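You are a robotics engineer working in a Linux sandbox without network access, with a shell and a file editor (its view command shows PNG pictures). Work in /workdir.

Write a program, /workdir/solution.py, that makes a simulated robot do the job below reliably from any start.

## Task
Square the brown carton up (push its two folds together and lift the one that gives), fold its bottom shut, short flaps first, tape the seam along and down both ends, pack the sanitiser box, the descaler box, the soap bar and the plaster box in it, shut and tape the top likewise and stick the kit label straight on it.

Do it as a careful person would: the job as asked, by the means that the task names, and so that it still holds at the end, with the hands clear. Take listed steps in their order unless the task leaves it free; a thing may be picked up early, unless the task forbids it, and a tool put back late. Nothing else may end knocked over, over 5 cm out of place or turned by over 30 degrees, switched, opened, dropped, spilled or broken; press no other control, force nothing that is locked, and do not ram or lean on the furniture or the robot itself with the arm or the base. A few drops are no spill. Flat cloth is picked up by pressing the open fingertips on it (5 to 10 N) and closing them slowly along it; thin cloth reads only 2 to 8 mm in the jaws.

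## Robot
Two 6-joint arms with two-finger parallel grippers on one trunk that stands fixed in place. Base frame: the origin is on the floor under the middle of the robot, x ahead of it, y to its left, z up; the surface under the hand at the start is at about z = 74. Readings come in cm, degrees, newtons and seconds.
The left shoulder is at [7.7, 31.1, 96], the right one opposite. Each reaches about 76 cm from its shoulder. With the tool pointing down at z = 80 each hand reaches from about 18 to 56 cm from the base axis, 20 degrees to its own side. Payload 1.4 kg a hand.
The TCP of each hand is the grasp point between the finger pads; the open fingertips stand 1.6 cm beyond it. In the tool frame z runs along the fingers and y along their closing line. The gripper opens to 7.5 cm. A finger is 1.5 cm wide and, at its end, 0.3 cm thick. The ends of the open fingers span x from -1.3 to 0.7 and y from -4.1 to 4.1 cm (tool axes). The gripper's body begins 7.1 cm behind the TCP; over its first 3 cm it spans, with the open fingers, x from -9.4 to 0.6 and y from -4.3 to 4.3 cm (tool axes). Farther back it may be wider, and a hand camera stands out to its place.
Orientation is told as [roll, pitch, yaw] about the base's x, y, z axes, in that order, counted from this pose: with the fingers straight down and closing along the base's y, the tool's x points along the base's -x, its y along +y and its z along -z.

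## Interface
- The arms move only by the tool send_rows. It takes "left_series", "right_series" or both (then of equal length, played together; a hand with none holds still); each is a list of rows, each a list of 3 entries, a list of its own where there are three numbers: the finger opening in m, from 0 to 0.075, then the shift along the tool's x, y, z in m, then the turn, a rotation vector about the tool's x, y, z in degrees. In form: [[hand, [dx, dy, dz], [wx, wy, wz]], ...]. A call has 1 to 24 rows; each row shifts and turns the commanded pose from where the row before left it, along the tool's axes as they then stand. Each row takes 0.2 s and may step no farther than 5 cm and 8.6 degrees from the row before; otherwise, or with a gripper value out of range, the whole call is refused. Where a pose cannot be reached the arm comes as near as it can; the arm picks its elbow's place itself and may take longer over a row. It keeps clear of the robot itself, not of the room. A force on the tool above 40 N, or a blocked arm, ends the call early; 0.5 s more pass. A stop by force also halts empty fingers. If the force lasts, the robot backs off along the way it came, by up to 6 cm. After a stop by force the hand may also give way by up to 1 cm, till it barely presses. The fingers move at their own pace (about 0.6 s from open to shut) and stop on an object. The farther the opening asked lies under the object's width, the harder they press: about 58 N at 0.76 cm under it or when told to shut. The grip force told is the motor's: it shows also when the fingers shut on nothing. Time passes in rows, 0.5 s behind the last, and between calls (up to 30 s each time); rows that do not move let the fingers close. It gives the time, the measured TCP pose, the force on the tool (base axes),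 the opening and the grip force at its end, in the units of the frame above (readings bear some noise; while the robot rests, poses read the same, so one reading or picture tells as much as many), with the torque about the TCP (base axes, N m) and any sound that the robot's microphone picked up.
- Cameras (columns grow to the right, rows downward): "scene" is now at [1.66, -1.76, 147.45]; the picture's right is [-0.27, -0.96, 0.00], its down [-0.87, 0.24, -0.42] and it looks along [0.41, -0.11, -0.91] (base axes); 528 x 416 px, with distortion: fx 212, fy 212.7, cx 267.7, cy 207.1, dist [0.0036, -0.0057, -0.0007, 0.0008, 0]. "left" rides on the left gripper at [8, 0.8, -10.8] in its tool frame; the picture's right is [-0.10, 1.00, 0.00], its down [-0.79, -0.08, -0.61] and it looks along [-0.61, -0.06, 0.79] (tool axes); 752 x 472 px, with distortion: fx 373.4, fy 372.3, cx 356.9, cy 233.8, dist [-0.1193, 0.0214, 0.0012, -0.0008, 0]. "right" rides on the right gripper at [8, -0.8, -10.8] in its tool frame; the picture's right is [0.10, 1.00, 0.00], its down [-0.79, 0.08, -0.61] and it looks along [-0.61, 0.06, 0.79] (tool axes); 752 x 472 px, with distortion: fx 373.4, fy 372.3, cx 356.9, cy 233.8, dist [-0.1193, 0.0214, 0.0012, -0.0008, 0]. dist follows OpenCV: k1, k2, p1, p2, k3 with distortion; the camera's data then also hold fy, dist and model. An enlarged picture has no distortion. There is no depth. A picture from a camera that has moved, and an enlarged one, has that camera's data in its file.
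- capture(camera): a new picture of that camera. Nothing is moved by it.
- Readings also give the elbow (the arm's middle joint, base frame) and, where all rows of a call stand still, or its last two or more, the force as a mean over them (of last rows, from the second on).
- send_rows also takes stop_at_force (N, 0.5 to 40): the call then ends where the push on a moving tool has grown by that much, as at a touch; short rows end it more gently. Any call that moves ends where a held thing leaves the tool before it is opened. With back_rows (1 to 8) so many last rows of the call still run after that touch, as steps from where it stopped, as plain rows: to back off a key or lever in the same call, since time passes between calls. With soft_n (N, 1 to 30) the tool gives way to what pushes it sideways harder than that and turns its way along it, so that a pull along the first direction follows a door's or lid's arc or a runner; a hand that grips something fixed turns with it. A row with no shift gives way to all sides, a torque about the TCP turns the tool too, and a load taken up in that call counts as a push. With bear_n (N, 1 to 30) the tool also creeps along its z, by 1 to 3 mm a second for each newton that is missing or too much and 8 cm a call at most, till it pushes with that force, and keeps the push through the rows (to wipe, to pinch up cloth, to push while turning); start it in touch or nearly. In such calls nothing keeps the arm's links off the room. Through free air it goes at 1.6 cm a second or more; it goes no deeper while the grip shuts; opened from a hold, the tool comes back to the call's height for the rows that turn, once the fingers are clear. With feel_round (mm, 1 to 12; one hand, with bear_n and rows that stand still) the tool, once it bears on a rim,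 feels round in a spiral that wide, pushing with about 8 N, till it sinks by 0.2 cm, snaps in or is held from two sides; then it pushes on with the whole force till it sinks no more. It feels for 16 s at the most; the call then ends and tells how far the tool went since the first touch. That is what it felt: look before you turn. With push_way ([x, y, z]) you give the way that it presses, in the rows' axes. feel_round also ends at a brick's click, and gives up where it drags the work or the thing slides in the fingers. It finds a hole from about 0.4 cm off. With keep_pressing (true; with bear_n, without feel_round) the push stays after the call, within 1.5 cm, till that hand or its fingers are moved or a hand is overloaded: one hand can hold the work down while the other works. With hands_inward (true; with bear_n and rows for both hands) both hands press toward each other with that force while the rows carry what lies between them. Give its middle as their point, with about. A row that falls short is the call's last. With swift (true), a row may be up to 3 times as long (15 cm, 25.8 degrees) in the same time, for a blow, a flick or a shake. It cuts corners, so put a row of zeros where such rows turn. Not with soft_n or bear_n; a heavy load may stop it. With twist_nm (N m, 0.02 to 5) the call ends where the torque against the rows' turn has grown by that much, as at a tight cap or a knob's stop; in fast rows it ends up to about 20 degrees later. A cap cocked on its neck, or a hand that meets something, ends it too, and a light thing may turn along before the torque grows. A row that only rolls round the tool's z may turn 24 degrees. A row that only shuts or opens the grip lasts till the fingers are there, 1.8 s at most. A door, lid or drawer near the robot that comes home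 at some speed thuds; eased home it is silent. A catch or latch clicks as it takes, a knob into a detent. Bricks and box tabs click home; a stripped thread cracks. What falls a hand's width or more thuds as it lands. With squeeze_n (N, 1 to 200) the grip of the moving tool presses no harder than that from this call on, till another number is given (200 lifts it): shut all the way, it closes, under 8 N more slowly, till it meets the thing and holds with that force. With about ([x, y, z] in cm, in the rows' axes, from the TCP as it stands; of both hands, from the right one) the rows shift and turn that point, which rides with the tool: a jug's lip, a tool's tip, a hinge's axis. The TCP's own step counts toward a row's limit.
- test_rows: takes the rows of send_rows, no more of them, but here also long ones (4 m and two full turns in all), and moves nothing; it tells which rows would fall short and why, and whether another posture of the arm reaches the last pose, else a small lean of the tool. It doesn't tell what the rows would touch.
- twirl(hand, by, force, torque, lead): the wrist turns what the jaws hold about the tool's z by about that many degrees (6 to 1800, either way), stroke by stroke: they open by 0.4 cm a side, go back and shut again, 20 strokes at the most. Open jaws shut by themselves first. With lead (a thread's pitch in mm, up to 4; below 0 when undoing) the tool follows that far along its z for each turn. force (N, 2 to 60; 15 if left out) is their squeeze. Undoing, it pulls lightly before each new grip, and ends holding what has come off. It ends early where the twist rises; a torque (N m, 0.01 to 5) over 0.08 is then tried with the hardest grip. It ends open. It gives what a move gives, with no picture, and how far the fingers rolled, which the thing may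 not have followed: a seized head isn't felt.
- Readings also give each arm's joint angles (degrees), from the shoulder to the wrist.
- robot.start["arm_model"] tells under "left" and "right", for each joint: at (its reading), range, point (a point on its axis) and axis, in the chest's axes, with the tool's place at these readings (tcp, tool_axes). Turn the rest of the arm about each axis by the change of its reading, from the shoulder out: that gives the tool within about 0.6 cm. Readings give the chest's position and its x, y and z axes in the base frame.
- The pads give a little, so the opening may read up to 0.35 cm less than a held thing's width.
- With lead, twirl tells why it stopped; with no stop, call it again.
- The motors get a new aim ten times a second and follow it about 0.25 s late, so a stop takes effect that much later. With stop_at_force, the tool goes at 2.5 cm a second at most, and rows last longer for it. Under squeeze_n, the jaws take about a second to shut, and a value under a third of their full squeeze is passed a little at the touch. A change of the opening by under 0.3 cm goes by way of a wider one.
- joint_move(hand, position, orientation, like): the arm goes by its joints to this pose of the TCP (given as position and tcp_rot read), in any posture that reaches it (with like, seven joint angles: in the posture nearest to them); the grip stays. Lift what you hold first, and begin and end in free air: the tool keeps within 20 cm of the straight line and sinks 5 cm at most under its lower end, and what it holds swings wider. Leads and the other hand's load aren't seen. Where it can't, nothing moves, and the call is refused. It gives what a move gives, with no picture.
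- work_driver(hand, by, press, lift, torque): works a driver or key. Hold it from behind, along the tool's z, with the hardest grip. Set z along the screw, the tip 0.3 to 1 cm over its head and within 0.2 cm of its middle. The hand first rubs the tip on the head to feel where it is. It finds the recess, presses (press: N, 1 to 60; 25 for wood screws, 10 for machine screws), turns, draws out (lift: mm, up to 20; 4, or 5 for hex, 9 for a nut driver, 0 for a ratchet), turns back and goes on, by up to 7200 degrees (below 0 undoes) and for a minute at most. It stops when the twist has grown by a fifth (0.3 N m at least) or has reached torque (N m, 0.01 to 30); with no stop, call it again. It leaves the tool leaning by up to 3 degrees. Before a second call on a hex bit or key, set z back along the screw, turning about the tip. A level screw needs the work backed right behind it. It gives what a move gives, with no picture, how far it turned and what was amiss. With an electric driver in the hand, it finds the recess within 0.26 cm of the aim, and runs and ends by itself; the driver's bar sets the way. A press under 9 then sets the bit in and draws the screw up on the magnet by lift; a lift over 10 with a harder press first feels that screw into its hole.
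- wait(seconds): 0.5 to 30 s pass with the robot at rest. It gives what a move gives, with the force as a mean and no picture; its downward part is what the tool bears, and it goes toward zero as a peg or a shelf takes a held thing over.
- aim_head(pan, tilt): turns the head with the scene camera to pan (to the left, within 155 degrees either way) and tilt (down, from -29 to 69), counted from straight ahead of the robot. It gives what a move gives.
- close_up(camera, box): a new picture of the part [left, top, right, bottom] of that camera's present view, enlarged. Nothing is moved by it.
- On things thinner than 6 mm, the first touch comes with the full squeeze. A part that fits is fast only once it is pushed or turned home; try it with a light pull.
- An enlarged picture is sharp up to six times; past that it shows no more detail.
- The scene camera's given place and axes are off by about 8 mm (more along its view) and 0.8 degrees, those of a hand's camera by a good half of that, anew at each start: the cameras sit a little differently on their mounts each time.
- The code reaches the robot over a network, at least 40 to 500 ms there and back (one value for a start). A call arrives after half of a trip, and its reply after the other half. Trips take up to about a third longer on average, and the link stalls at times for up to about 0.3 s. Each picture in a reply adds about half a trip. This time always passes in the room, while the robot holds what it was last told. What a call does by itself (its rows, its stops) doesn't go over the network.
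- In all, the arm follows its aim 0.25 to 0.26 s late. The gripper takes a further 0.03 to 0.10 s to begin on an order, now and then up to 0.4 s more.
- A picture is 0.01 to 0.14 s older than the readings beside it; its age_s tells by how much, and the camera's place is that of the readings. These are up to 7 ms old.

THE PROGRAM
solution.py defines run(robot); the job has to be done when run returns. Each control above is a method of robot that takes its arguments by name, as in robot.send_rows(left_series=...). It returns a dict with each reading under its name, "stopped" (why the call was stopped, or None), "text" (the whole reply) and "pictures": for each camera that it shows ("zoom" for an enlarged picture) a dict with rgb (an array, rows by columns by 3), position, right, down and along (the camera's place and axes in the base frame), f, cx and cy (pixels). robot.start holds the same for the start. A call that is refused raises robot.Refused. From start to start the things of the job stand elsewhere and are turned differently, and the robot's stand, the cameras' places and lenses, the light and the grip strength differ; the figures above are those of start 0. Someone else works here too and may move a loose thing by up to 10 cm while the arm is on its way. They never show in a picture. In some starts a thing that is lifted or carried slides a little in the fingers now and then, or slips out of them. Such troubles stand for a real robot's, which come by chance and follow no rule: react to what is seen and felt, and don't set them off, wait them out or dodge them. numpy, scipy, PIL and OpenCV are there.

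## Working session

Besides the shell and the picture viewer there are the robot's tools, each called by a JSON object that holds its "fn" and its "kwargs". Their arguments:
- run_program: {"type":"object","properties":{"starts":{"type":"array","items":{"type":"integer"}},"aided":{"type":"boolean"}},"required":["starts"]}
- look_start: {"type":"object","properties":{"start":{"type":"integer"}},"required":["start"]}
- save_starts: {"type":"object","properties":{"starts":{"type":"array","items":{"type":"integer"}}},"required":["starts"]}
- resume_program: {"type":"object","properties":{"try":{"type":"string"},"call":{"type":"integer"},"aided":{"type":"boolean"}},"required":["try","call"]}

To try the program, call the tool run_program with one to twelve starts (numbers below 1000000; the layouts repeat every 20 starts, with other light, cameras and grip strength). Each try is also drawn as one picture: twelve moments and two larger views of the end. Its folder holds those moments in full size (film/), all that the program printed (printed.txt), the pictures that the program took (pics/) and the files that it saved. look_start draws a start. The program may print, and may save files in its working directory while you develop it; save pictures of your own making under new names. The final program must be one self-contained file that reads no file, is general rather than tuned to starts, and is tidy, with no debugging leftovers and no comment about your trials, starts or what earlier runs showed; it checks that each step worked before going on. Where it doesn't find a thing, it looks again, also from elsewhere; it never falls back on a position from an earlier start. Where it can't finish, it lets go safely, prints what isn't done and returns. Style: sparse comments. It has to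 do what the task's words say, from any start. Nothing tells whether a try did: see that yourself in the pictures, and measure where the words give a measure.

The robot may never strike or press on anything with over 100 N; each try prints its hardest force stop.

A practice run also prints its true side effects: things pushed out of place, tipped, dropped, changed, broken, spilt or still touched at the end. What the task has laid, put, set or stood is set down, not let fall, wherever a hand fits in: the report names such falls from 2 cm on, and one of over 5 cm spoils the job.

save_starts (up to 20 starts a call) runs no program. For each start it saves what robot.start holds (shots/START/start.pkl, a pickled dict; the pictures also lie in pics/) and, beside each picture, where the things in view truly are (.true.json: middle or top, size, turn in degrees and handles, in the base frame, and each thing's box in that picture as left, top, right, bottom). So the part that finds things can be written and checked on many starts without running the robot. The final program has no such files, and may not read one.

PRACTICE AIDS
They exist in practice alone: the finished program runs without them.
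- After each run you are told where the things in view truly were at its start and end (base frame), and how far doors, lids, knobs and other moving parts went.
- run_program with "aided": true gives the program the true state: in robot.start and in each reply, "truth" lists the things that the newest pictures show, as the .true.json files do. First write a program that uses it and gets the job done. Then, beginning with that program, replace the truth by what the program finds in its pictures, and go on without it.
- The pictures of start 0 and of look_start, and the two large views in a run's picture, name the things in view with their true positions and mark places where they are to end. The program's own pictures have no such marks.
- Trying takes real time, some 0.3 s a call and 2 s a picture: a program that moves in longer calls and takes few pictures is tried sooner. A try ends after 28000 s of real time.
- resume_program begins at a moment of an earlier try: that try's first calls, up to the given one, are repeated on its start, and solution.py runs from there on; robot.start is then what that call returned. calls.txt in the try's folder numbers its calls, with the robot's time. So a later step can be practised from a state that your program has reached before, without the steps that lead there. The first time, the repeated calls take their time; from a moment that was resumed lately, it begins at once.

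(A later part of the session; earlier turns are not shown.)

```bash
cd /workdir; cat src/h_flaps.py
```

```text
# ---------------------------------------------------------------- flaps

class Flap:
    """A flap at the carton's upper end, about one point of its hinge."""

    def __init__(self, carton, side, shift=0.0):
        across, sign = Rz(carton.corner) @ carton.u, 1 if side in (PORT, FAR) else -1
        self.along, offset, drop = (carton.u, SHORT * across, 0) if side % 2 else (across, LONG * carton.u, 0.35)
        self.inward = sign * Rz(-90 if side % 2 else 90) @ self.along
        self.hinge = carton(0, 0, carton.rim - drop) + shift * self.along + sign * offset

    def out(self, angle):
        return self.inward * sin(angle) + Z * cos(angle)

    def normal(self, angle):
        return self.out(angle + 90)

    def point(self, angle, r, gap=0.0):
        return self.hinge + r * self.out(angle) - gap * self.normal(angle)

    def polar(self, fingertip):
        """The flap's angle under a fingertip, and how far from the hinge and along it that lies."""
        inward, up, along = np.array([self.inward, Z, self.along]) @ (fingertip - self.hinge)
        r = np.hypot(inward, up)
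        return np.degrees(np.arctan2(inward, up) + np.arcsin(0.5 / max(1, r))), r, along

    def pinch(self, slant, angle, back=0.0, force=ZERO, grip=None, facing=1):
        R = frame(self.along * sin(slant) - self.out(angle) * cos(slant), -facing * self.along)
        p = self.point(angle, 4.6 + back / 3) - back * R[:, 2]
        return Way(p, R, force, np.cross(self.hinge - p, force), grip)

    def approach(self, axes, angle):
        return [tip(self.point(angle, r, 3), axes(angle), grip=0) for r in (9, 5.3)]

    def stroke(self, axes, start, end):
        return self.approach(axes, start) + [tip(self.point(a, 5.3), axes(a)) for a in np.linspace(start, end, 5)]

    def retreat(self, axes):
        path = (90, 5.3, 0.5), (75, 5.3, 1.5), (45, 5.3, 3.5), (20, 8, 3)
        return [tip(self.point(*at), axes(at[0])) for at in path]


def leaning(along, azimuth, first, last=None):
    """Tool axes for each angle of a flap, with the lean going from a first to a last one."""
    return lambda angle: lean(Rz(azimuth) @ along, np.interp(angle, (10, 70), (first, last or first)), -along)


def steady(R):
    return lambda angle: R


def closing(angle):
    """How far from its hinge a flap is pressed."""
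    return np.interp(angle, (90, 130), (5.3, 4.3))


class Folder(Squarer):
    """Folds the flaps of the standing carton, and moves it or turns it over."""

    SLANTS = (0, 0.55), (0.25, 0.5), (0.4, 0.4), (0.2, 0.7), (0.45, 0.6), (0.6, 0.45), (0.8, 0.6), (0.6, 0.9), (0.8, 1.2)

    def true_up(self):
        """Takes both long flaps and pushes the two folds together, far past square: the walls spring back."""
        self.park()
        seeing = {'flaps': [PORT, STARBOARD], 'corners': (40, 55, 70, 85, 100)}
        carton = self.see_carton(**seeing)
        if carton.corner > 85:
            return
        sides, bends, end = {LEFT: PORT, RIGHT: STARBOARD}, {LEFT: -22, RIGHT: -10}, 137

        def way(name, slant, place, corner, effort=0.0, back=0.0, grip=None):
            push = -self.hands[name].arm.side * effort * Rz(corner) @ place.v
            angle = carton.flaps[sides[name]] if place is carton else bends[name]
            pinch = Flap(carton.changed(place, corner), sides[name], 0.5).pinch(slant, angle, back, push, grip)
            return pinch._replace(torque=pinch.torque - SHORT * effort * Z)
        first, last = (carton, carton.corner), (self.spot, 90)
        stations = [(carton.toward(self.spot, t), carton.corner + t * (end - carton.corner), 1.5 + 3.5 * t)
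                    for t in np.linspace(0.2, 1, 5)]
        slants = {name: self.choose(name, options, lambda slant: [
            way(name, slant, *station) for station in ((*first, 0, 7), first, *stations[::2], (*last, 0, 7))],
            ('carton', 'arm')) for name, options in ((LEFT, (50, 60, 40)), (RIGHT, (0, 15, -15, 30)))}

        def both(*stations, **options):
            self.move(**{name: [way(name, slants[name], *station) for station in stations] for name in HANDS}, **options)
        for name in HANDS:
            self.travel(name, way(name, slants[name], *first, 0, 7, 4.5))
        self.confirm_carton()
        both((*first, 0, 3.5), step=2)
        self.settle(*HANDS)
        both(first, step=1.5)
        self.settle(*HANDS)
        self.grip_card(*HANDS)
        both(*stations, step=1, hold=1)
        for effort in 6.5, 8, 9.5:
            lags = [hand.goal.p - hand.p for hand in (self.left, self.right)]
            if (lags[0] - lags[1]) @ Rz(end) @ self.spot.v < 1.2:
                break
            both((self.spot, end, effort), step=1, hold=1)
        self.call('wait', seconds=5)
        both((self.spot, (end + 90) / 2, 1), last, step=1, hold=1)
        both((*last, 0, 0, 5), hold=3)
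        both((*last, 0, 7), step=2)
        self.keep(carton.changed(self.spot, 90))
        self.park()
        if self.see_carton(**seeing).corner < 83:
            raise Trouble('the carton has not come square')

    def see_standing(self, **options):
        """Sees the carton, and first brings it back if it has left its spot."""
        self.park()
        for _ in range(3):
            carton = self.see_carton(**options)
            if norm(carton.o - self.spot.o) < 3.5 and abs(wrap(carton.yaw - self.spot.yaw)) < 9:
                return carton
            upright = [side for side in (PORT, FAR, STARBOARD) if abs(carton.flaps[side]) < 35]
            if upright:
                self.drag(upright)
            else:
                self.carry()
        raise Trouble('the carton does not stay on its spot')

    def drag(self, sides):
        """Slides the carton onto its spot by one of these flaps."""
        carton = self.carton

        def ways(side, slant, facing):
            flaps = [Flap(carton.changed(carton.toward(self.spot, t)), side) for t in (0, 0, 0.25, 0.5, 0.75, 1, 1)]
            return [flap.pinch(slant, carton.flaps[side], back, grip=grip, facing=facing)
                    for flap, back, grip in zip(flaps, (7, 0, 0, 0, 0, 0, 7), (4, 4, 0, 0, 0, 0, 4))]
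        name, *grasp = max(itertools.product(HANDS, sides, (0, 20, -20, 40, -40, 55), (1, -1)),
                           key=lambda option: self.ease(option[0], ways(*option[1:]), ('carton', 'arm')))
        before, first, *carried, after = ways(*grasp)
        self.travel(name, before)
        self.confirm_carton()
        self.go(name, first, step=2)
        self.settle(name)
        self.grip_card(name)
        self.go(name, [raised(way, 0.4) for way in carried], step=1.2, hold=2)
        self.set_grip(name, 4)
        self.go(name, after, step=2)
        self.keep(carton.changed(self.spot))
        self.park(name)

    def carry(self, turn=0):
        """Takes the carton between two fingertips, near its top end, and sets it on its spot. Lifted, it turns
        upright, in part with their spin and in part by its own weight."""
        carton, spot = self.carton, self.spot
        centre = carton.middle + 3.1 * carton.axes[:, 2] * (-1 if carton.stance == INVERTED else 1)
        start, height = Place(centre, carton.yaw), centre[2] - TABLE
        high, low = (17, 8) if turn else (height + 0.4, height)
        path = [(start, high, t) for t in np.linspace(0, 1, 1 + (abs(turn) + 46) // 47)]
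        path += [(start.toward(spot, t), high, 1) for t in (0.5, 1)]
        first, last = (start, height, 0), (spot, low, 1)
        steer = {name: ZERO for name in HANDS}

        def way(name, posture, place, z, t, force=5.0, gap=0.0):
            (ahead, down), middle = posture
            arm, roll = self.hands[name].arm, middle + turn * (t - 0.5)
            point, inward = place(0, -arm.side * (7.35 + gap), z), arm.side * place.v
            R = frame(inward + ahead * place.u - down * Z, -X)
            for _ in range(4):
                R = R @ Rz(arm.side * (roll - arm.solve(point - 1.4 * R[:, 2], R)[0][5]))
            return tip(point, R, force * inward + (force > 0) * steer[name], 0)

        def cost(posture):
            return 12 * max(0.1 * norm(posture[0]), norm(posture[0]) - 0.68) + 0.005 * abs(posture[1])
        options = [(slant, middle) for slant in self.SLANTS for middle in (0, -20, 20, -38, 38, -65, 65, -88, 88)
                   if abs(middle) + abs(turn) / 2 < 110]
        postures = {name: prefer(options, cost, lambda posture: self.ease(name, [
            way(name, posture, *station, 0, gap) for station in (first, *path, last)
            for gap in (0, 3)[:1 + (station in (first, last))]], ('carton', 'arm'))) for name in HANDS}

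        def both(*stations, **options):
            self.move(**{name: [way(name, postures[name], *station) for station in stations] for name in HANDS}, **options)

        def level():
            """Two soft arms that press on each other slide apart unless each is pushed back in line."""
            for name, hand in self.hands.items():
                lag = hand.goal.p - hand.p
                steer[name] = np.clip(0.7 * steer[name] + 0.9 * (lag - (lag @ carton.v) * carton.v), -3.5, 3.5)
        for name in HANDS:
            self.travel(name, way(name, postures[name], start, height + 4, 0, 0, 5))
        self.confirm_carton()
        both((*first, 0, 2.5), step=2)
        self.settle(*HANDS)
        both((*first, 0), step=1)
        both(first, step=0.7, hold=2)
        self.rescue = lambda: self.move(step=1, **{
            name: Way(vec(*hand.p[:2], min(hand.p[2], TABLE + 10.5)), force=hand.goal.force)
            for name, hand in self.hands.items()})
        for station in ((start, (height + high) / 2, 0), path[0], *path, (spot, (high + low) / 2, 1), last):
            both(station, step=2 if turn and station[1] == high else 1)
            level()
        self.rescue = None
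        both((*last, 0), step=1)
        both((*last, 0, 2.5), (spot, low + 5, 1, 0, 5.5), step=1.5)
        self.keep(Carton(UPRIGHT, (*spot.o[:2], spot.yaw, 90, 0, 0, 0, 0)) if turn else carton.changed(spot))
        self.park()

    def turn_over(self):
        turns = {INVERTED: 140, FACING: 40, AVERTED: -40, UPRIGHT: 0}
        self.park()
        for _ in range(3):
            guesses = [Carton(stance, (*self.carton.values[:3], 90, *[90 * (stance == INVERTED)] * 4)) for stance in turns]
            stance = self.see_carton(*guesses, by_tape=True).stance
            if stance == UPRIGHT:
                return
            self.carry(turns[stance])
        raise Trouble('the carton has not turned over')

    @contextlib.contextmanager
    def holding(self, name, side, shift=-1, bent=0):
        """Holds the carton by one flap, and gives the way that does so against a force."""
        angle, down = self.carton.flaps[side], -Z * (5 if self.carton.stance == INVERTED else 7)
        pinch, slants = Flap(self.carton, side, shift).pinch, (60, 50, 40) if side == PORT else (20, 30, 40, 50)
        slant = self.choose(name, slants, lambda slant: [pinch(slant, angle, 7), pinch(slant, bent)], ('carton', 'arm'))
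        self.travel(name, pinch(slant, angle, 7, grip=4))
        self.confirm_carton()
        self.go(name, pinch(slant, angle), step=2)
        self.settle(name)
        self.grip_card(name)
        self.go(name, pinch(slant, bent, force=down), step=1)
        self.refit(self.carton.changed(flaps={side: bent}))
        yield lambda force: pinch(slant, bent, force=force + down)
        self.park(OTHER[name])
        self.go(name, pinch(slant, bent))
        self.set_grip(name, 4)
        self.go(name, pinch(slant, bent, 7), step=2)
        self.park(name)

    def press(self, name, flap, axes, angle, end, force, brace, radius):
        """Bends a flap stage by stage, harder where it lags, while the other hand takes up the push."""
        aside = outward = 0.0
        for _ in range(16):
            goal, way = min(angle + 19, end), min(90, angle + 8)
            point = flap.point(goal, radius(goal) + outward, 0.5) + aside * flap.along
            self.move(step=0.6, **{name: tip(point, axes(goal), force * flap.normal(way)),
                                   OTHER[name]: brace(force * cos(way))})
            now, r, along = flap.polar(self.hands[name].fingertip)
            if r < 2.5:
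                raise Trouble('the finger has slid down a flap')
            if now > end - 5 or 138 < now < angle + 1:
                return
            aside = np.clip(0.7 * aside - 0.6 * along, -2, 2)
            outward = np.clip(0.7 * outward + 0.8 * (radius(now) - r), 0, 1.5) * (now < 85)
            if now < min(angle + 7, end):
                force = min(force + 1.2, 12)
            angle = max(now, angle)
        if angle < end - 20:
            raise Trouble('a flap does not give')

    def fold(self, name, flap, options, start, end, hold, seconds=5):
        axes = prefer(options, lambda axes: 1.5 * options.index(axes),
                      lambda axes: self.ease(name, flap.stroke(axes, start, end), ('carton', 'arm')))
        above, behind = flap.approach(axes, start)
        self.travel(name, above)
        self.go(name, behind, step=2)
        self.settle(name)
        self.go(name, tip(flap.point(start, 5.3, 0.5), axes(start)), step=1)
        self.press(name, flap, axes, start if start < -25 else max(0, start), end, 4.5,
                   lambda push: hold(-push * flap.inward), closing)
        self.call('wait', seconds=seconds)
        self.go(name, flap.retreat(axes), step=1.5)

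    def splay(self):
        """Bends the near flap outward, to make room for the hand in the carton."""
        loose = [NEAR, FAR]
        carton = self.see_standing(flaps=loose)
        if carton.flaps[NEAR] < -55:
            return
        with self.holding(RIGHT, FAR) as hold:
            flap = Flap(self.carton, NEAR, 1)
            flap.inward = -flap.inward
            options = [leaning(-carton.v, azimuth, first, last) for last in (20, 28, 35)
                       for azimuth, first in ((10, 30), (20, 38), (30, 45))]
            self.fold(LEFT, flap, options, -carton.flaps[NEAR], 110, lambda force: hold(force / 2 - 2 * Z))
            self.keep(self.carton.changed(flaps={NEAR: -72}))
        if self.see_carton(flaps=loose).flaps[NEAR] > -55:
            raise Trouble('the near flap has not bent outward')

    def raise_flap(self, flap, start, hold):
        """Brings a splayed flap back up, with the side of the fingers against its edge."""
        def sloping(azimuth, first):
            return lambda angle: thin(Rz(azimuth) @ flap.inward, np.interp(angle, (-60, -15), (first, 36)))

        def edge(axes, angle, gap=0.6, force=0.0, depth=2.2):
            R = axes(angle)
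            return tip(flap.point(angle, FLAP) + depth * R[:, 2] - gap * flap.inward, R, force * flap.inward, 0)
        axes = self.choose(LEFT, [sloping(azimuth, first) for first in (32, 26, 21) for azimuth in (-12, -25)],
                           lambda axes: [edge(axes, start, 3, 0, -3), edge(axes, start, 2.8)] + flap.stroke(axes, -15, 55),
                           ('carton', 'arm'))
        self.travel(LEFT, edge(axes, start, 3, 0, -3))
        self.move(left=edge(axes, start, 2.8), step=2)
        self.settle(LEFT)
        self.move(left=[edge(axes, start + t * (-22 - start), 0.6, 2 * t, 2.4 + 0.4 * t) for t in np.linspace(0, 1, 5)],
                  right=hold(-2 * flap.inward), step=0.7)
        self.press(LEFT, flap, axes, -22, 55, 3.5, lambda push: hold(-push * flap.inward), lambda angle: 4.7)
        self.move(left=[tip(flap.point(*at), axes(0)) for at in ((45, 5.3, 1), (20, 5.5, 2), (10, 8.5, 3))], step=1.5)
        self.park(LEFT)
        self.refit(self.carton.changed(flaps={NEAR: 10}), [NEAR])

    def shut_near_flap(self):
        """Bends it far down into the carton, so that it springs back to level; from then on it keeps the walls square."""
        loose = [NEAR, PORT, FAR]
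        carton = self.see_standing(flaps=loose)
        if carton.flaps[NEAR] > (65 if self.attempt == 1 else 80):
            return
        with self.holding(RIGHT, FAR) as hold:
            if carton.flaps[NEAR] < -25:
                self.raise_flap(Flap(self.carton, NEAR, 1), carton.flaps[NEAR], hold)
            # The fingers' slanted side must lean clear of the flap's edge.
            angle = self.carton.flaps[NEAR]
            options = [leaning(carton.u, azimuth, max(last, 52 - max(0, angle)), last)
                       for azimuth, last in ((-15, 32), (-15, 36), (-15, 40), (-25, 45))]
            self.fold(LEFT, Flap(self.carton, NEAR), options, angle - 5, 130, hold)
            self.keep(self.carton.changed(flaps={NEAR: 85}))
        if self.see_carton(flaps=loose).flaps[NEAR] < 65:
            raise Trouble('the near flap stands too high')

    def shut_far_flap(self):
        loose = [PORT, FAR]
        carton = self.see_standing(flaps=loose)
        if carton.flaps[FAR] > 83:
            return
        with self.holding(LEFT, PORT, *((2, -30) if carton.stance == INVERTED else (-3, -17))) as hold:
            options = [leaning(carton.u, azimuth, slant, 24) for slant, azimuth in ((30, 0), (38, 8), (45, 12), (52, 15))]
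            self.fold(RIGHT, Flap(self.carton, FAR), options, carton.flaps[FAR] - 10, 150, hold, 8)
            self.keep(self.carton.changed(flaps={FAR: 88}))
        if self.see_carton(flaps=loose).flaps[FAR] < 77:
            raise Trouble('the far flap stands too high')

    def bend_long_flap(self, name):
        """Bends the long flap on this hand's side down, with the other hand against the opposite wall."""
        other, loose = OTHER[name], [PORT, STARBOARD]
        if name == LEFT and self.attempt > 1 and self.see_standing(flaps=loose).flaps[PORT] < 25:
            self.shut_near_flap()
            self.shut_far_flap()
        carton = self.see_standing(flaps=loose)
        u, v, sides = carton.u, carton.v, {LEFT: PORT, RIGHT: STARBOARD}
        flap, opposite = Flap(carton, sides[name], -2), Flap(carton, sides[other], -2)
        start = carton.flaps[sides[name]] - 10
        if start > 28:
            return
        options = {LEFT: [frame(-k * v + j * u - Z, -u) for k, j in ((0.6, 0.7), (0.7, 1), (0.9, 1.3))],
                   RIGHT: [frame(0.6 * v + 0.25 * u - Z, -X)]}

        def wall(R, force=0.0, gap=0.6, z=-1.2):
            return tip(opposite.point(0, z, gap), R, force * opposite.inward, 0)
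        axes = self.choose(name, map(steady, options[name]), lambda axes: flap.stroke(axes, start, 90), ('carton', 'arm'))
        R = self.choose(other, options[other], lambda R: [wall(R, 0, 5, 7), wall(R)], ('carton', 'arm'))
        above, behind = flap.approach(axes, start)
        self.travel(name, above)
        self.travel(other, wall(R, 0, 6, 8))
        self.confirm_carton()
        self.move(step=2, **{name: behind, other: wall(R, 0, 4)})
        self.settle(*HANDS)
        self.move(step=1, **{name: tip(flap.point(start, 5.3, 0.5), axes(0)), other: wall(R)})
        self.press(name, flap, axes, start + 15, 90, 6.5, lambda push: wall(R, push), lambda angle: 5.8)
        self.call('wait', seconds=3)
        self.move(step=1.5, **{name: flap.retreat(axes), other: [wall(R, 0, 4)] * 3 + [wall(R, 0, 6, 7)]})
        self.keep(carton.changed(flaps={sides[name]: 52}))
        self.park()
        if self.see_carton(flaps=loose).flaps[sides[name]] < 38:
            raise Trouble('a long flap has not bent down')
```

```bash
cd /workdir; cat src/e_things.py
```

```text
# ---------------------------------------------------------------- the carton

NEAR, PORT, FAR, STARBOARD = range(4)
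LYING, INVERTED, UPRIGHT, FACING, AVERTED = 'lying', 'inverted', 'upright', 'facing', 'averted'
ON_END = {FACING: -90, AVERTED: 90}
LONG, SHORT, FLAP = 10.17, 7.17, 7.15


class Carton(Place):
    """The carton about its middle: u along its long walls, corner the angle between two walls, and the
    flaps' angles (0 straight, 90 shut) at the end that is up or, when it lies, to the right of u."""

    def __init__(self, stance, values):
        super().__init__(values[:2], values[2])
        self.stance, self.values = stance, np.array(values, float)
        self.corner, self.flaps = values[3], self.values[4:]
        self.axes = self.R @ Rx(90 * (stance == LYING)) @ Ry(ON_END.get(stance, 0))
        height = {LYING: 0.3 + SHORT * sin(self.corner), INVERTED: 12.2, UPRIGHT: 5.25}.get(stance, LONG + 0.2)
        self.middle = self.o + height * Z
        self.rim = height + 5.05
        self.top = self.rim + 0.25

    def changed(self, place=None, corner=None, flaps=(), stance=None):
        values = self.values.copy()
        if place:
            values[:3] = *place.o[:2], place.yaw
        if corner:
            values[3] = corner
        for side, angle in dict(flaps).items():
            values[4 + side] = angle
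        return Carton(stance or self.stance, values)

    def panels(self):
        """Four walls and their flaps, each as a corner and its two sides."""
        s, t = LONG * X, SHORT * vec(cos(self.corner), sin(self.corner), 0)
        corners = [-s - t, t - s, s + t, s - t, -s - t]
        panels = []
        for side, angle in enumerate(self.flaps):
            first, run = corners[side], corners[side + 1] - corners[side]
            way, rim = unit(run), 4.7 + 0.35 * (side % 2)
            inward = vec(way[1], -way[0], 0)
            panels += [(first - 5.05 * Z, run, (5.05 + rim) * Z),
                       (first + 0.35 * way + rim * Z, run - 0.7 * way, FLAP * (inward * sin(angle) + Z * cos(angle)))]
            if self.stance in (LYING, INVERTED):
                panels.append((first + 0.35 * way - 5.05 * Z, run - 0.7 * way, (5.05 - rim - FLAP) * Z))
        panels = np.array(panels) @ self.axes.T
        panels[:, 0] += self.middle
        return panels

    def solids(self, panels=None):
        panels = self.panels() if panels is None else panels
        normals = np.cross(panels[:, 1], panels[:, 2])
        normals *= 0.18 / np.linalg.norm(normals, axis=1, keepdims=True)
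        faces = np.array([(1, 0, 0), (1, 1, 0), (1, 0, 1), (1, 1, 1)]) @ panels
        return np.concatenate([faces + normals[:, None], faces - normals[:, None]], axis=1)

    def blocks(self):
        return [Block(first + (a + b) / 2, frame(np.cross(a, b), a), vec(norm(a) / 2, norm(b) / 2, 0.2))
                for first, a, b in self.panels()]

    def seam(self, end):
        """The middle line of a strip over the upper (1) or lower (-1) end: its near tail, its length and its far
        tail, each as points and the way that they face."""
        tail, along = np.linspace(0.8, 3.2, 4)[:, None], np.linspace(-9, 9, 19)[:, None]
        near, far = ((side * 10.35 * X + end * (5.25 - tail) * Z, side * X) for side in (-1, 1))
        return [(self.middle + points @ self.axes.T, self.axes @ normal)
                for points, normal in (near, (along * X + end * 5.25 * Z, end * Z), far)]

    def lines(self, eye, panels):
        """Points on the panels' edges that show from the eye, each with its piece of the edge."""
        t = (np.arange(7) + 0.5) / 7
        mix = np.array([(1, a, b) for a, b in zip(np.r_[t, 0 * t, 0 * t + 1], np.r_[0 * t + 1, t, t])])
        points = (mix @ panels).reshape(-1, 3)
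        ways = panels[:, [1] * 7 + [2] * 14].reshape(-1, 3) / 7
        rays = (eye - points) / np.linalg.norm(eye - points, axis=1, keepdims=True)
        dual = np.linalg.inv(np.stack([panels[:, 1], panels[:, 2], np.cross(panels[:, 1], panels[:, 2])], axis=1))
        start, slope = (points - panels[:, :1]) @ dual, rays @ dual
        reach = -start[..., 2] / (slope[..., 2] + 1e-12)
        hit = start[..., :2] + reach[..., None] * slope[..., :2]
        shown = ~((reach > 0.45) & (abs(hit - 0.5) < 0.5).all(axis=2)).any(axis=0)
        return points[shown], ways[shown]


class CartonFit:
    """Fits the carton's outline and edges to one picture."""

    STEPS = vec(0.7, 0.7, 3, 3, 8, 8, 8, 8)

    def __init__(self, view):
        self.view = view
        self.card, self.tape = view.tint(CARD), view.tint(TAPE)
        self.evidence = (2 * self.card + self.tape - 1) * view.clear
        self.strength = view.edges()

    def score(self, carton):
        panels = carton.panels()
        strength, length = self.strength(*carton.lines(self.view.eye, panels))
        outline = self.view.total(self.evidence, carton.solids(panels)) / self.view.scale(carton.middle) ** 2
        return outline + 0.8 * (strength - 0.3) @ length

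    def polish(self, carton, free, rounds=2):
        def made(x):
            values = carton.values.copy()
            values[free] = x
            return Carton(carton.stance, values)
        return made(climb(lambda x: self.score(made(x)), carton.values[free], self.STEPS[free], rounds))

    def search(self, guess, yaws):
        """The guess at each of these yaws, laid over the largest patch of card."""
        z = guess.middle[2]
        return [Carton(guess.stance, self.view.centred(lambda pose: Carton(guess.stance, pose).solids(),
                                                       np.r_[0, 0, yaw, guess.values[3:]], pixels, z))
                for _, pixels in self.view.blobs(self.card, z, 3.5)[:1] for yaw in yaws]

    def fit(self, guess, flaps=(), corners=(), yaws=()):
        """The best fit; flaps names those that may have moved."""
        guesses = [guess.changed(corner=corner) for corner in corners] or [guess]
        guesses += [found for one in guesses for found in self.search(one, yaws)]
        best = max((self.polish(one, [0, 1, 2], 1) for one in sorted(guesses, key=self.score)[-3:]), key=self.score)
        lying = best.stance == LYING
        for _ in range(2):
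            for side in flaps:
                best = best.changed(flaps={side: self.flap_angle(best, side)})
            best = self.polish(best, [0, 1, 2] + [3] * int(best.corner > 10) + [4 + side for side in flaps if lying])
        return best

    def flap_angle(self, carton, side):
        """By the flutes in the flap's cut edge, which show unless it lies about level, and else by its outline."""
        if carton.stance == LYING:
            angles = np.arange(-60, 1, 2.5)
        else:
            flap, angles = Flap(carton, side), np.arange(-100, 45) if side == NEAR else np.arange(-60, 100)
            along = np.outer(np.arange(-5.5, 5.5, 0.09), flap.along)
            lines = np.array([flap.point(angle, FLAP) for angle in angles])[:, None] + along
            light, card = (self.view.sample(image, lines) for image in (self.view.light, self.card))
            ripple = np.median(abs(light[:, 3:] - light[:, :-3]), axis=1) * card.mean(axis=1)
            best, last = angles[ripple.argmax()], carton.flaps[side]
            if ripple.max() > (0.13 if side == NEAR else 0.055):
                return best
            if side == NEAR and (last < -30 or last < 30 and best < -55):
                return angles[(ripple * (abs(angles + 74) < 14)).argmax()]
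            angles = np.arange(55, 101, 2.5) if side == NEAR else np.arange(-50, 91, 5)
        return max(angles, key=lambda angle: self.score(carton.changed(flaps={side: angle})) + 10 * (angle > 82 and side != NEAR))

    def taped(self, carton, points, shine=1):
        """At which points of its middle line the carton is of a deeper colour, or shinier, than to both sides."""
        view = self.view
        depth = np.log((view.rgb[..., 0] + 0.02) / (view.rgb[..., 2] + 0.02))

        def excess(image):
            left, *middle, right = (view.sample(image, points + b * carton.v) for b in (-5, -1, 1, 5))
            return np.array(middle) - (left + right) / 2
        return (excess(depth) + shine * np.maximum(0, excess(view.light)) > 0.12).all(axis=0)

    def tape_score(self, carton):
        """How far the strip on the bottom shows where this stance has it."""
        return sum((2 * self.taped(carton, points, 0) - 1).sum()
                   for points, normal in carton.seam(1 if carton.stance == INVERTED else -1)
                   if normal @ (self.view.eye - points[0]) > 0)

    def match(self, carton):
        """How much of the fitted outline is card, and how much of the card round it is in that outline."""
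        brown, solids = np.maximum(self.card, self.tape), carton.solids()
        inside = self.view.total(self.card * self.view.clear, solids)
        around = self.view.total(self.card * self.view.clear, [carton.middle + 1.25 * (s - carton.middle) for s in solids]
                                 + list(solids))
        return min(self.view.share(brown, solids), inside / max(1, around))


# ---------------------------------------------------------------- the other things

GOODS = {'sanitiser box': (GREEN, vec(8.2, 4.6, 3.6)), 'descaler box': (RED, vec(7.8, 4.4, 3.0)),
         'soap bar': (ORANGE, vec(7.5, 4.6, 2.6)), 'plaster box': (BLUE, vec(7.0, 4.2, 2.8))}
CIRCLE = np.array([(cos(a), sin(a), 0) for a in range(0, 360, 15)])
GUN_HANDLE = cuboid(vec(0.1, 0, 0), np.eye(3), vec(6.2, 1.1, 1.5))
GUN_ROLL = np.vstack([vec(12.7, 2.6, w) + 5.4 * CIRCLE for w in (-2.4, 2.4)])
GUN_ROLLER = vec(23.3, -3.2, 0)
GUN_WEB = np.linspace((20, -3.9, 0), (23.6, -4.5, 0), 12)
GUN_HEIGHT = 2.9
LABEL = np.array([(a, b, 0) for a in (-4.5, 4.5) for b in (-3, 3)], float)
LABEL_HEIGHT = 7.5
BOARD = 0.8


class Good(Place):
    """One of the goods, lying with its length along u at some height over the table."""

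    def __init__(self, name, origin, yaw, floor, size=None):
        super().__init__(origin, yaw)
        self.name, self.floor, self.size = name, floor, GOODS[name][1] if size is None else size
        self.middle = self(0, 0, floor + self.size[2] / 2)
        self.shape = Block(self.middle, self.R, self.size / 2)

    def at(self, origin, yaw, floor):
        return Good(self.name, origin, yaw, floor, self.size)


def fit_outline(view, mask, solids_of, starts, core_of=None):
    """The x, y and yaw at which solids best hold a mask and their core is best filled by it."""
    inside, outside = mask * view.clear, (1 - mask) * view.clear

    def score(pose):
        return view.total(inside, solids_of(pose)) - view.total(outside, (core_of or solids_of)(pose))
    return climb(score, max(starts, key=score), (0.5, 0.5, 4), 3)


def find_flat(view):
    """The flat carton; the slots between its flaps tell which way round it lies."""
    fit = CartonFit(view)
    carton = fit.fit(Carton(LYING, (0, 0, 0, 3.5, 0, 0, 0, 0)), yaws=range(0, 180, 10))

    def slots(one):
        lines = np.array([[one(a, side * b, 1.1) for side in (-1, 1) for b in range(6, 12)]
                          for a in np.arange(-3.8, -1.9, 0.1)])
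        return view.sample(view.light, lines).mean(axis=1).min()
    carton = fit.polish(min(carton, carton.changed(Place(carton.o, wrap(carton.yaw + 180))), key=slots), [0, 1, 2])
    return carton if fit.match(carton) > 0.85 else None


def find_gun(view):
    """The place of the gun's handle, with u toward its roller."""
    z, red, tape = TABLE + GUN_HEIGHT, view.tint(RED), view.tint(TAPE)

    def solids(pose):
        return [vec(*pose[:2], z) + part @ Rz(pose[2]).T for part in (GUN_HANDLE, GUN_ROLL)]
    for area, pixels in view.blobs(tape, z, 1.5)[:3]:
        if area > 30:
            roll = view.lift(np.argwhere(view.patch(pixels)).mean(axis=0)[::-1], z)
            starts = [np.r_[(roll - Rz(yaw) @ GUN_ROLL.mean(axis=0))[:2], yaw] for yaw in range(0, 360, 5)]
            pose = fit_outline(view, np.maximum(red, tape), solids, starts)
            handle = solids(pose)[:1]
            if (view.share(np.maximum(red, tape), solids(pose)) > 0.8 and view.share(red, handle) > 0.6
                    and view.total(red, handle) > 12 * view.scale(roll) ** 2):
                return Place(pose, wrap(pose[2]))
    return None


def find_good(view, name, floor):
    """A box with its white print up or, less readily, one that has fallen onto its face or its side."""
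    colour, flat = GOODS[name]
    z, best = TABLE + floor + flat[2], (0.8, None)
    for area, pixels in view.blobs(view.tint(colour), z, 2.6):
        mask = view.patch(pixels) * view.clear
        if not 8 < area < 75:
            continue
        printed = (mask * (view.saturation < 0.2) * (view.value > GREY)).sum() > 0.06 * mask.sum()
        for size, doubt in (flat, 0.05 * (not printed)), (flat[[0, 2, 1]], 0.06):
            def box(pose):
                return [cuboid(*Good(name, pose, pose[2], floor, size).shape)]

            def lid(pose):
                return [box(pose)[0][1::2]]
            starts = [view.centred(box, vec(0, 0, yaw), np.argwhere(mask)[:, ::-1], z) for yaw in range(0, 180, 15)]
            pose = fit_outline(view, mask, box, starts, lid)
            match = min(view.share(mask, lid(pose)), view.total(mask, box(pose)) / mask.sum())
            best = max(best, (match - doubt, Good(name, pose, pose[2], floor, size)), key=lambda pair: pair[0])
    return best[1]


def find_label(view):
    """The place of the label, with u from its free end into its slate blue feeder, against which it shows."""
    z, slate = TABLE + LABEL_HEIGHT, view.tint(SLATE) * (view.value < 0.45)
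    sides = [([(a, 3 * side, 0) for a in np.linspace(-1.5, 4, 12)], side * Y) for side in (-1, 1)]
    sides.append(([(4.5, b, 0) for b in np.linspace(-2.5, 2.5, 12)], X))

    def across(image, pose, offset):
        points = np.array([np.array(points) + offset * out for points, out in sides])
        return view.sample(image, vec(*pose[:2], z) + points @ Rz(pose[2]).T)

    def contrast(pose, width=0.2):
        return (across(view.light, pose, -width) - across(view.light, pose, width)).mean()
    for area, pixels in view.blobs(slate, z, 0.8, 0.8):
        paper = np.argwhere(view.patch(pixels) * (view.value > 0.55))[:, ::-1]
        if 30 < area < 260 and len(paper):
            middle = view.lift(paper.mean(axis=0), z)
            starts = [np.r_[(middle - back * Rz(yaw) @ X)[:2], yaw] for yaw in range(-180, 180, 10) for back in (0, 1, 2)]
            pose = climb(contrast, max(starts, key=lambda pose: contrast(pose, 0.8)), (0.4, 0.4, 4), 3)
            label = max((Place(pose, wrap(pose[2] + turn)) for turn in (0, 180)),
                        key=lambda place: view.share(slate, [place.outline((5.5, 9), (-5, 5), LABEL_HEIGHT)]))
            pose[2] = label.yaw
            if across(slate, pose, 0.8).mean(axis=1).min() > 0.4 and across(view.value, pose, -0.4).mean(axis=1).min() > 0.55:
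                return label
    return None


def find_paper(view, guess, z, tilt=0.0):
    """The place of the label over the carton, whose colour shows round its rim."""
    rim = [((a, 3 * side, 0), side * Y) for side in (-1, 1) for a in np.linspace(-4, 4, 12)]
    rim += [((4.5 * side, b, 0), side * X) for side in (-1, 1) for b in np.linspace(-2.5, 2.5, 6)]
    points, out = (np.array(part) for part in zip(*rim))
    colour = np.minimum(view.saturation, 0.4)

    def contrast(pose, width=0.2):
        inner, outer = (vec(*pose[:2], z) + (points + by * out) @ (Rz(pose[2]) @ Ry(tilt)).T for by in (-width, width))
        seen = view.sample(view.clear, inner) * view.sample(view.clear, outer)
        return seen @ (view.sample(colour, outer) - view.sample(colour, inner)) / max(seen.sum(), 12)
    starts = [np.r_[guess(a, b)[:2], guess.yaw + turn] for a in range(-3, 4) for b in np.arange(-2, 2.1, 0.5)
              for turn in range(-15, 16, 5)]
    pose = climb(contrast, max(starts, key=lambda pose: contrast(pose, 0.5)), (0.4, 0.3, 3), 3)
    return Place(pose, pose[2]) if contrast(pose) > 0.12 else None


def find_step(view, places, half):
    """Of these places, the one along whose v the table's plane most clearly turns brighter toward u."""
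    across = np.linspace(-half, half, 40)[:, None]

    def contrast(place):
        near, far = (place(a, 0) + across * place.v for a in (-0.7, 0.7))
        seen = view.sample(view.clear, near) * view.sample(view.clear, far)
        return np.mean(seen * np.clip(view.sample(view.light, far) - view.sample(view.light, near), -0.2, 0.2))
    best = max(places, key=contrast)
    return best if contrast(best) > 0.06 else None


def find_edge(view, carton):
    """The table's front edge; the robot's own stand hides one that is very near."""
    places = [Place((x, carton.o[1]), yaw) for x in np.arange(20, carton.o[0] - 7, 0.5) for yaw in range(-6, 7, 2)]
    return (places and find_step(view, places, 30)) or Place((19, 0), 0)


def find_wall(view, gun):
    """The foot of the wall to the right of the gun; where none shows, one is taken to be near."""
    places = [Place((60, y), yaw) for y in gun.o[1] - np.arange(14, 45, 0.5) for yaw in range(-96, -83, 2)]
    return find_step(view, places, 14) or Place((60, gun.o[1] - 25), -90)


def find_leaflet(view):
    """The middle of the foot of the leaflet that stands on the table, found by its drawings of cartons."""
    drawings = [view.lift(pixels, TABLE) for area, pixels in view.blobs(view.tint((27, 14, 0.3, 2, 9)), TABLE, 1, 1.2)
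                if 12 < area < 130]
    if len(drawings) < 2:
        return None
    lowest = sorted(drawings, key=lambda points: points[:, 0].min())[:2]
    x, y = lowest[0][:, 0].min(), 0.93 * np.mean([points[:, 1].mean() for points in lowest])
    places = [Place((x - back, y), yaw) for back in np.arange(-3, 9, 0.5) for yaw in range(-30, 31, 2)]
    return find_step(view, places, 16) or Place((x - 4, y), 0)


FINGERTIP = np.array([(x, y * thick, z) for z, thick, back in ((1.3, 0.3, -0.5), (-1.4, 0.65, -3.0))
                      for x in (0.6, back) for y in (-1, 1)])


def find_fingertip(view, p, R, within):
    """The pixel at which the TCP of a shut hand shows, or None; both edges of its dark grey tip must stand out."""
    scale, apex = view.scale(p), view.project(p + 1.3 * R[:, 2])
    finger = view.cover([p + FINGERTIP @ R.T])
    rim = np.ones((int(0.6 * scale) | 1,) * 2, np.uint8)
    offsets = np.dstack(np.indices(finger.shape)[::-1]) - apex
    near = np.linalg.norm(offsets, axis=2) < 2 * scale
    outside, inside = (cv2.dilate(finger, rim) - finger) * near, (finger - cv2.erode(finger, rim)) * near
    left, top, width, height = cv2.boundingRect(outside)
    way = offsets[inside > 0].mean(axis=0)
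    side = offsets @ vec(-way[1], way[0]) > 0
    tone = np.minimum(view.light, np.log(0.55)) + np.clip(2 * view.saturation - 0.3, 0, 0.5)
    score = 1.0
    for half in side, ~side:
        kernel = sum(sign * (part * half) / (part * half).sum() for sign, part in ((1.0, outside), (-1.0, inside)))
        contrast = cv2.matchTemplate(tone.astype(np.float32),
                                     kernel[top:top + height, left:left + width].astype(np.float32), cv2.TM_CCORR)
        score = score * np.sqrt(np.maximum(contrast, 0))
    rows, columns = np.indices(score.shape)
    score[np.hypot(rows - top, columns - left) > within * scale] = 0
    _, best, _, at = cv2.minMaxLoc(score)
    return view.project(p + 0.15 * R[:, 2]) + at - (left, top) if best > 0.2 else None
```

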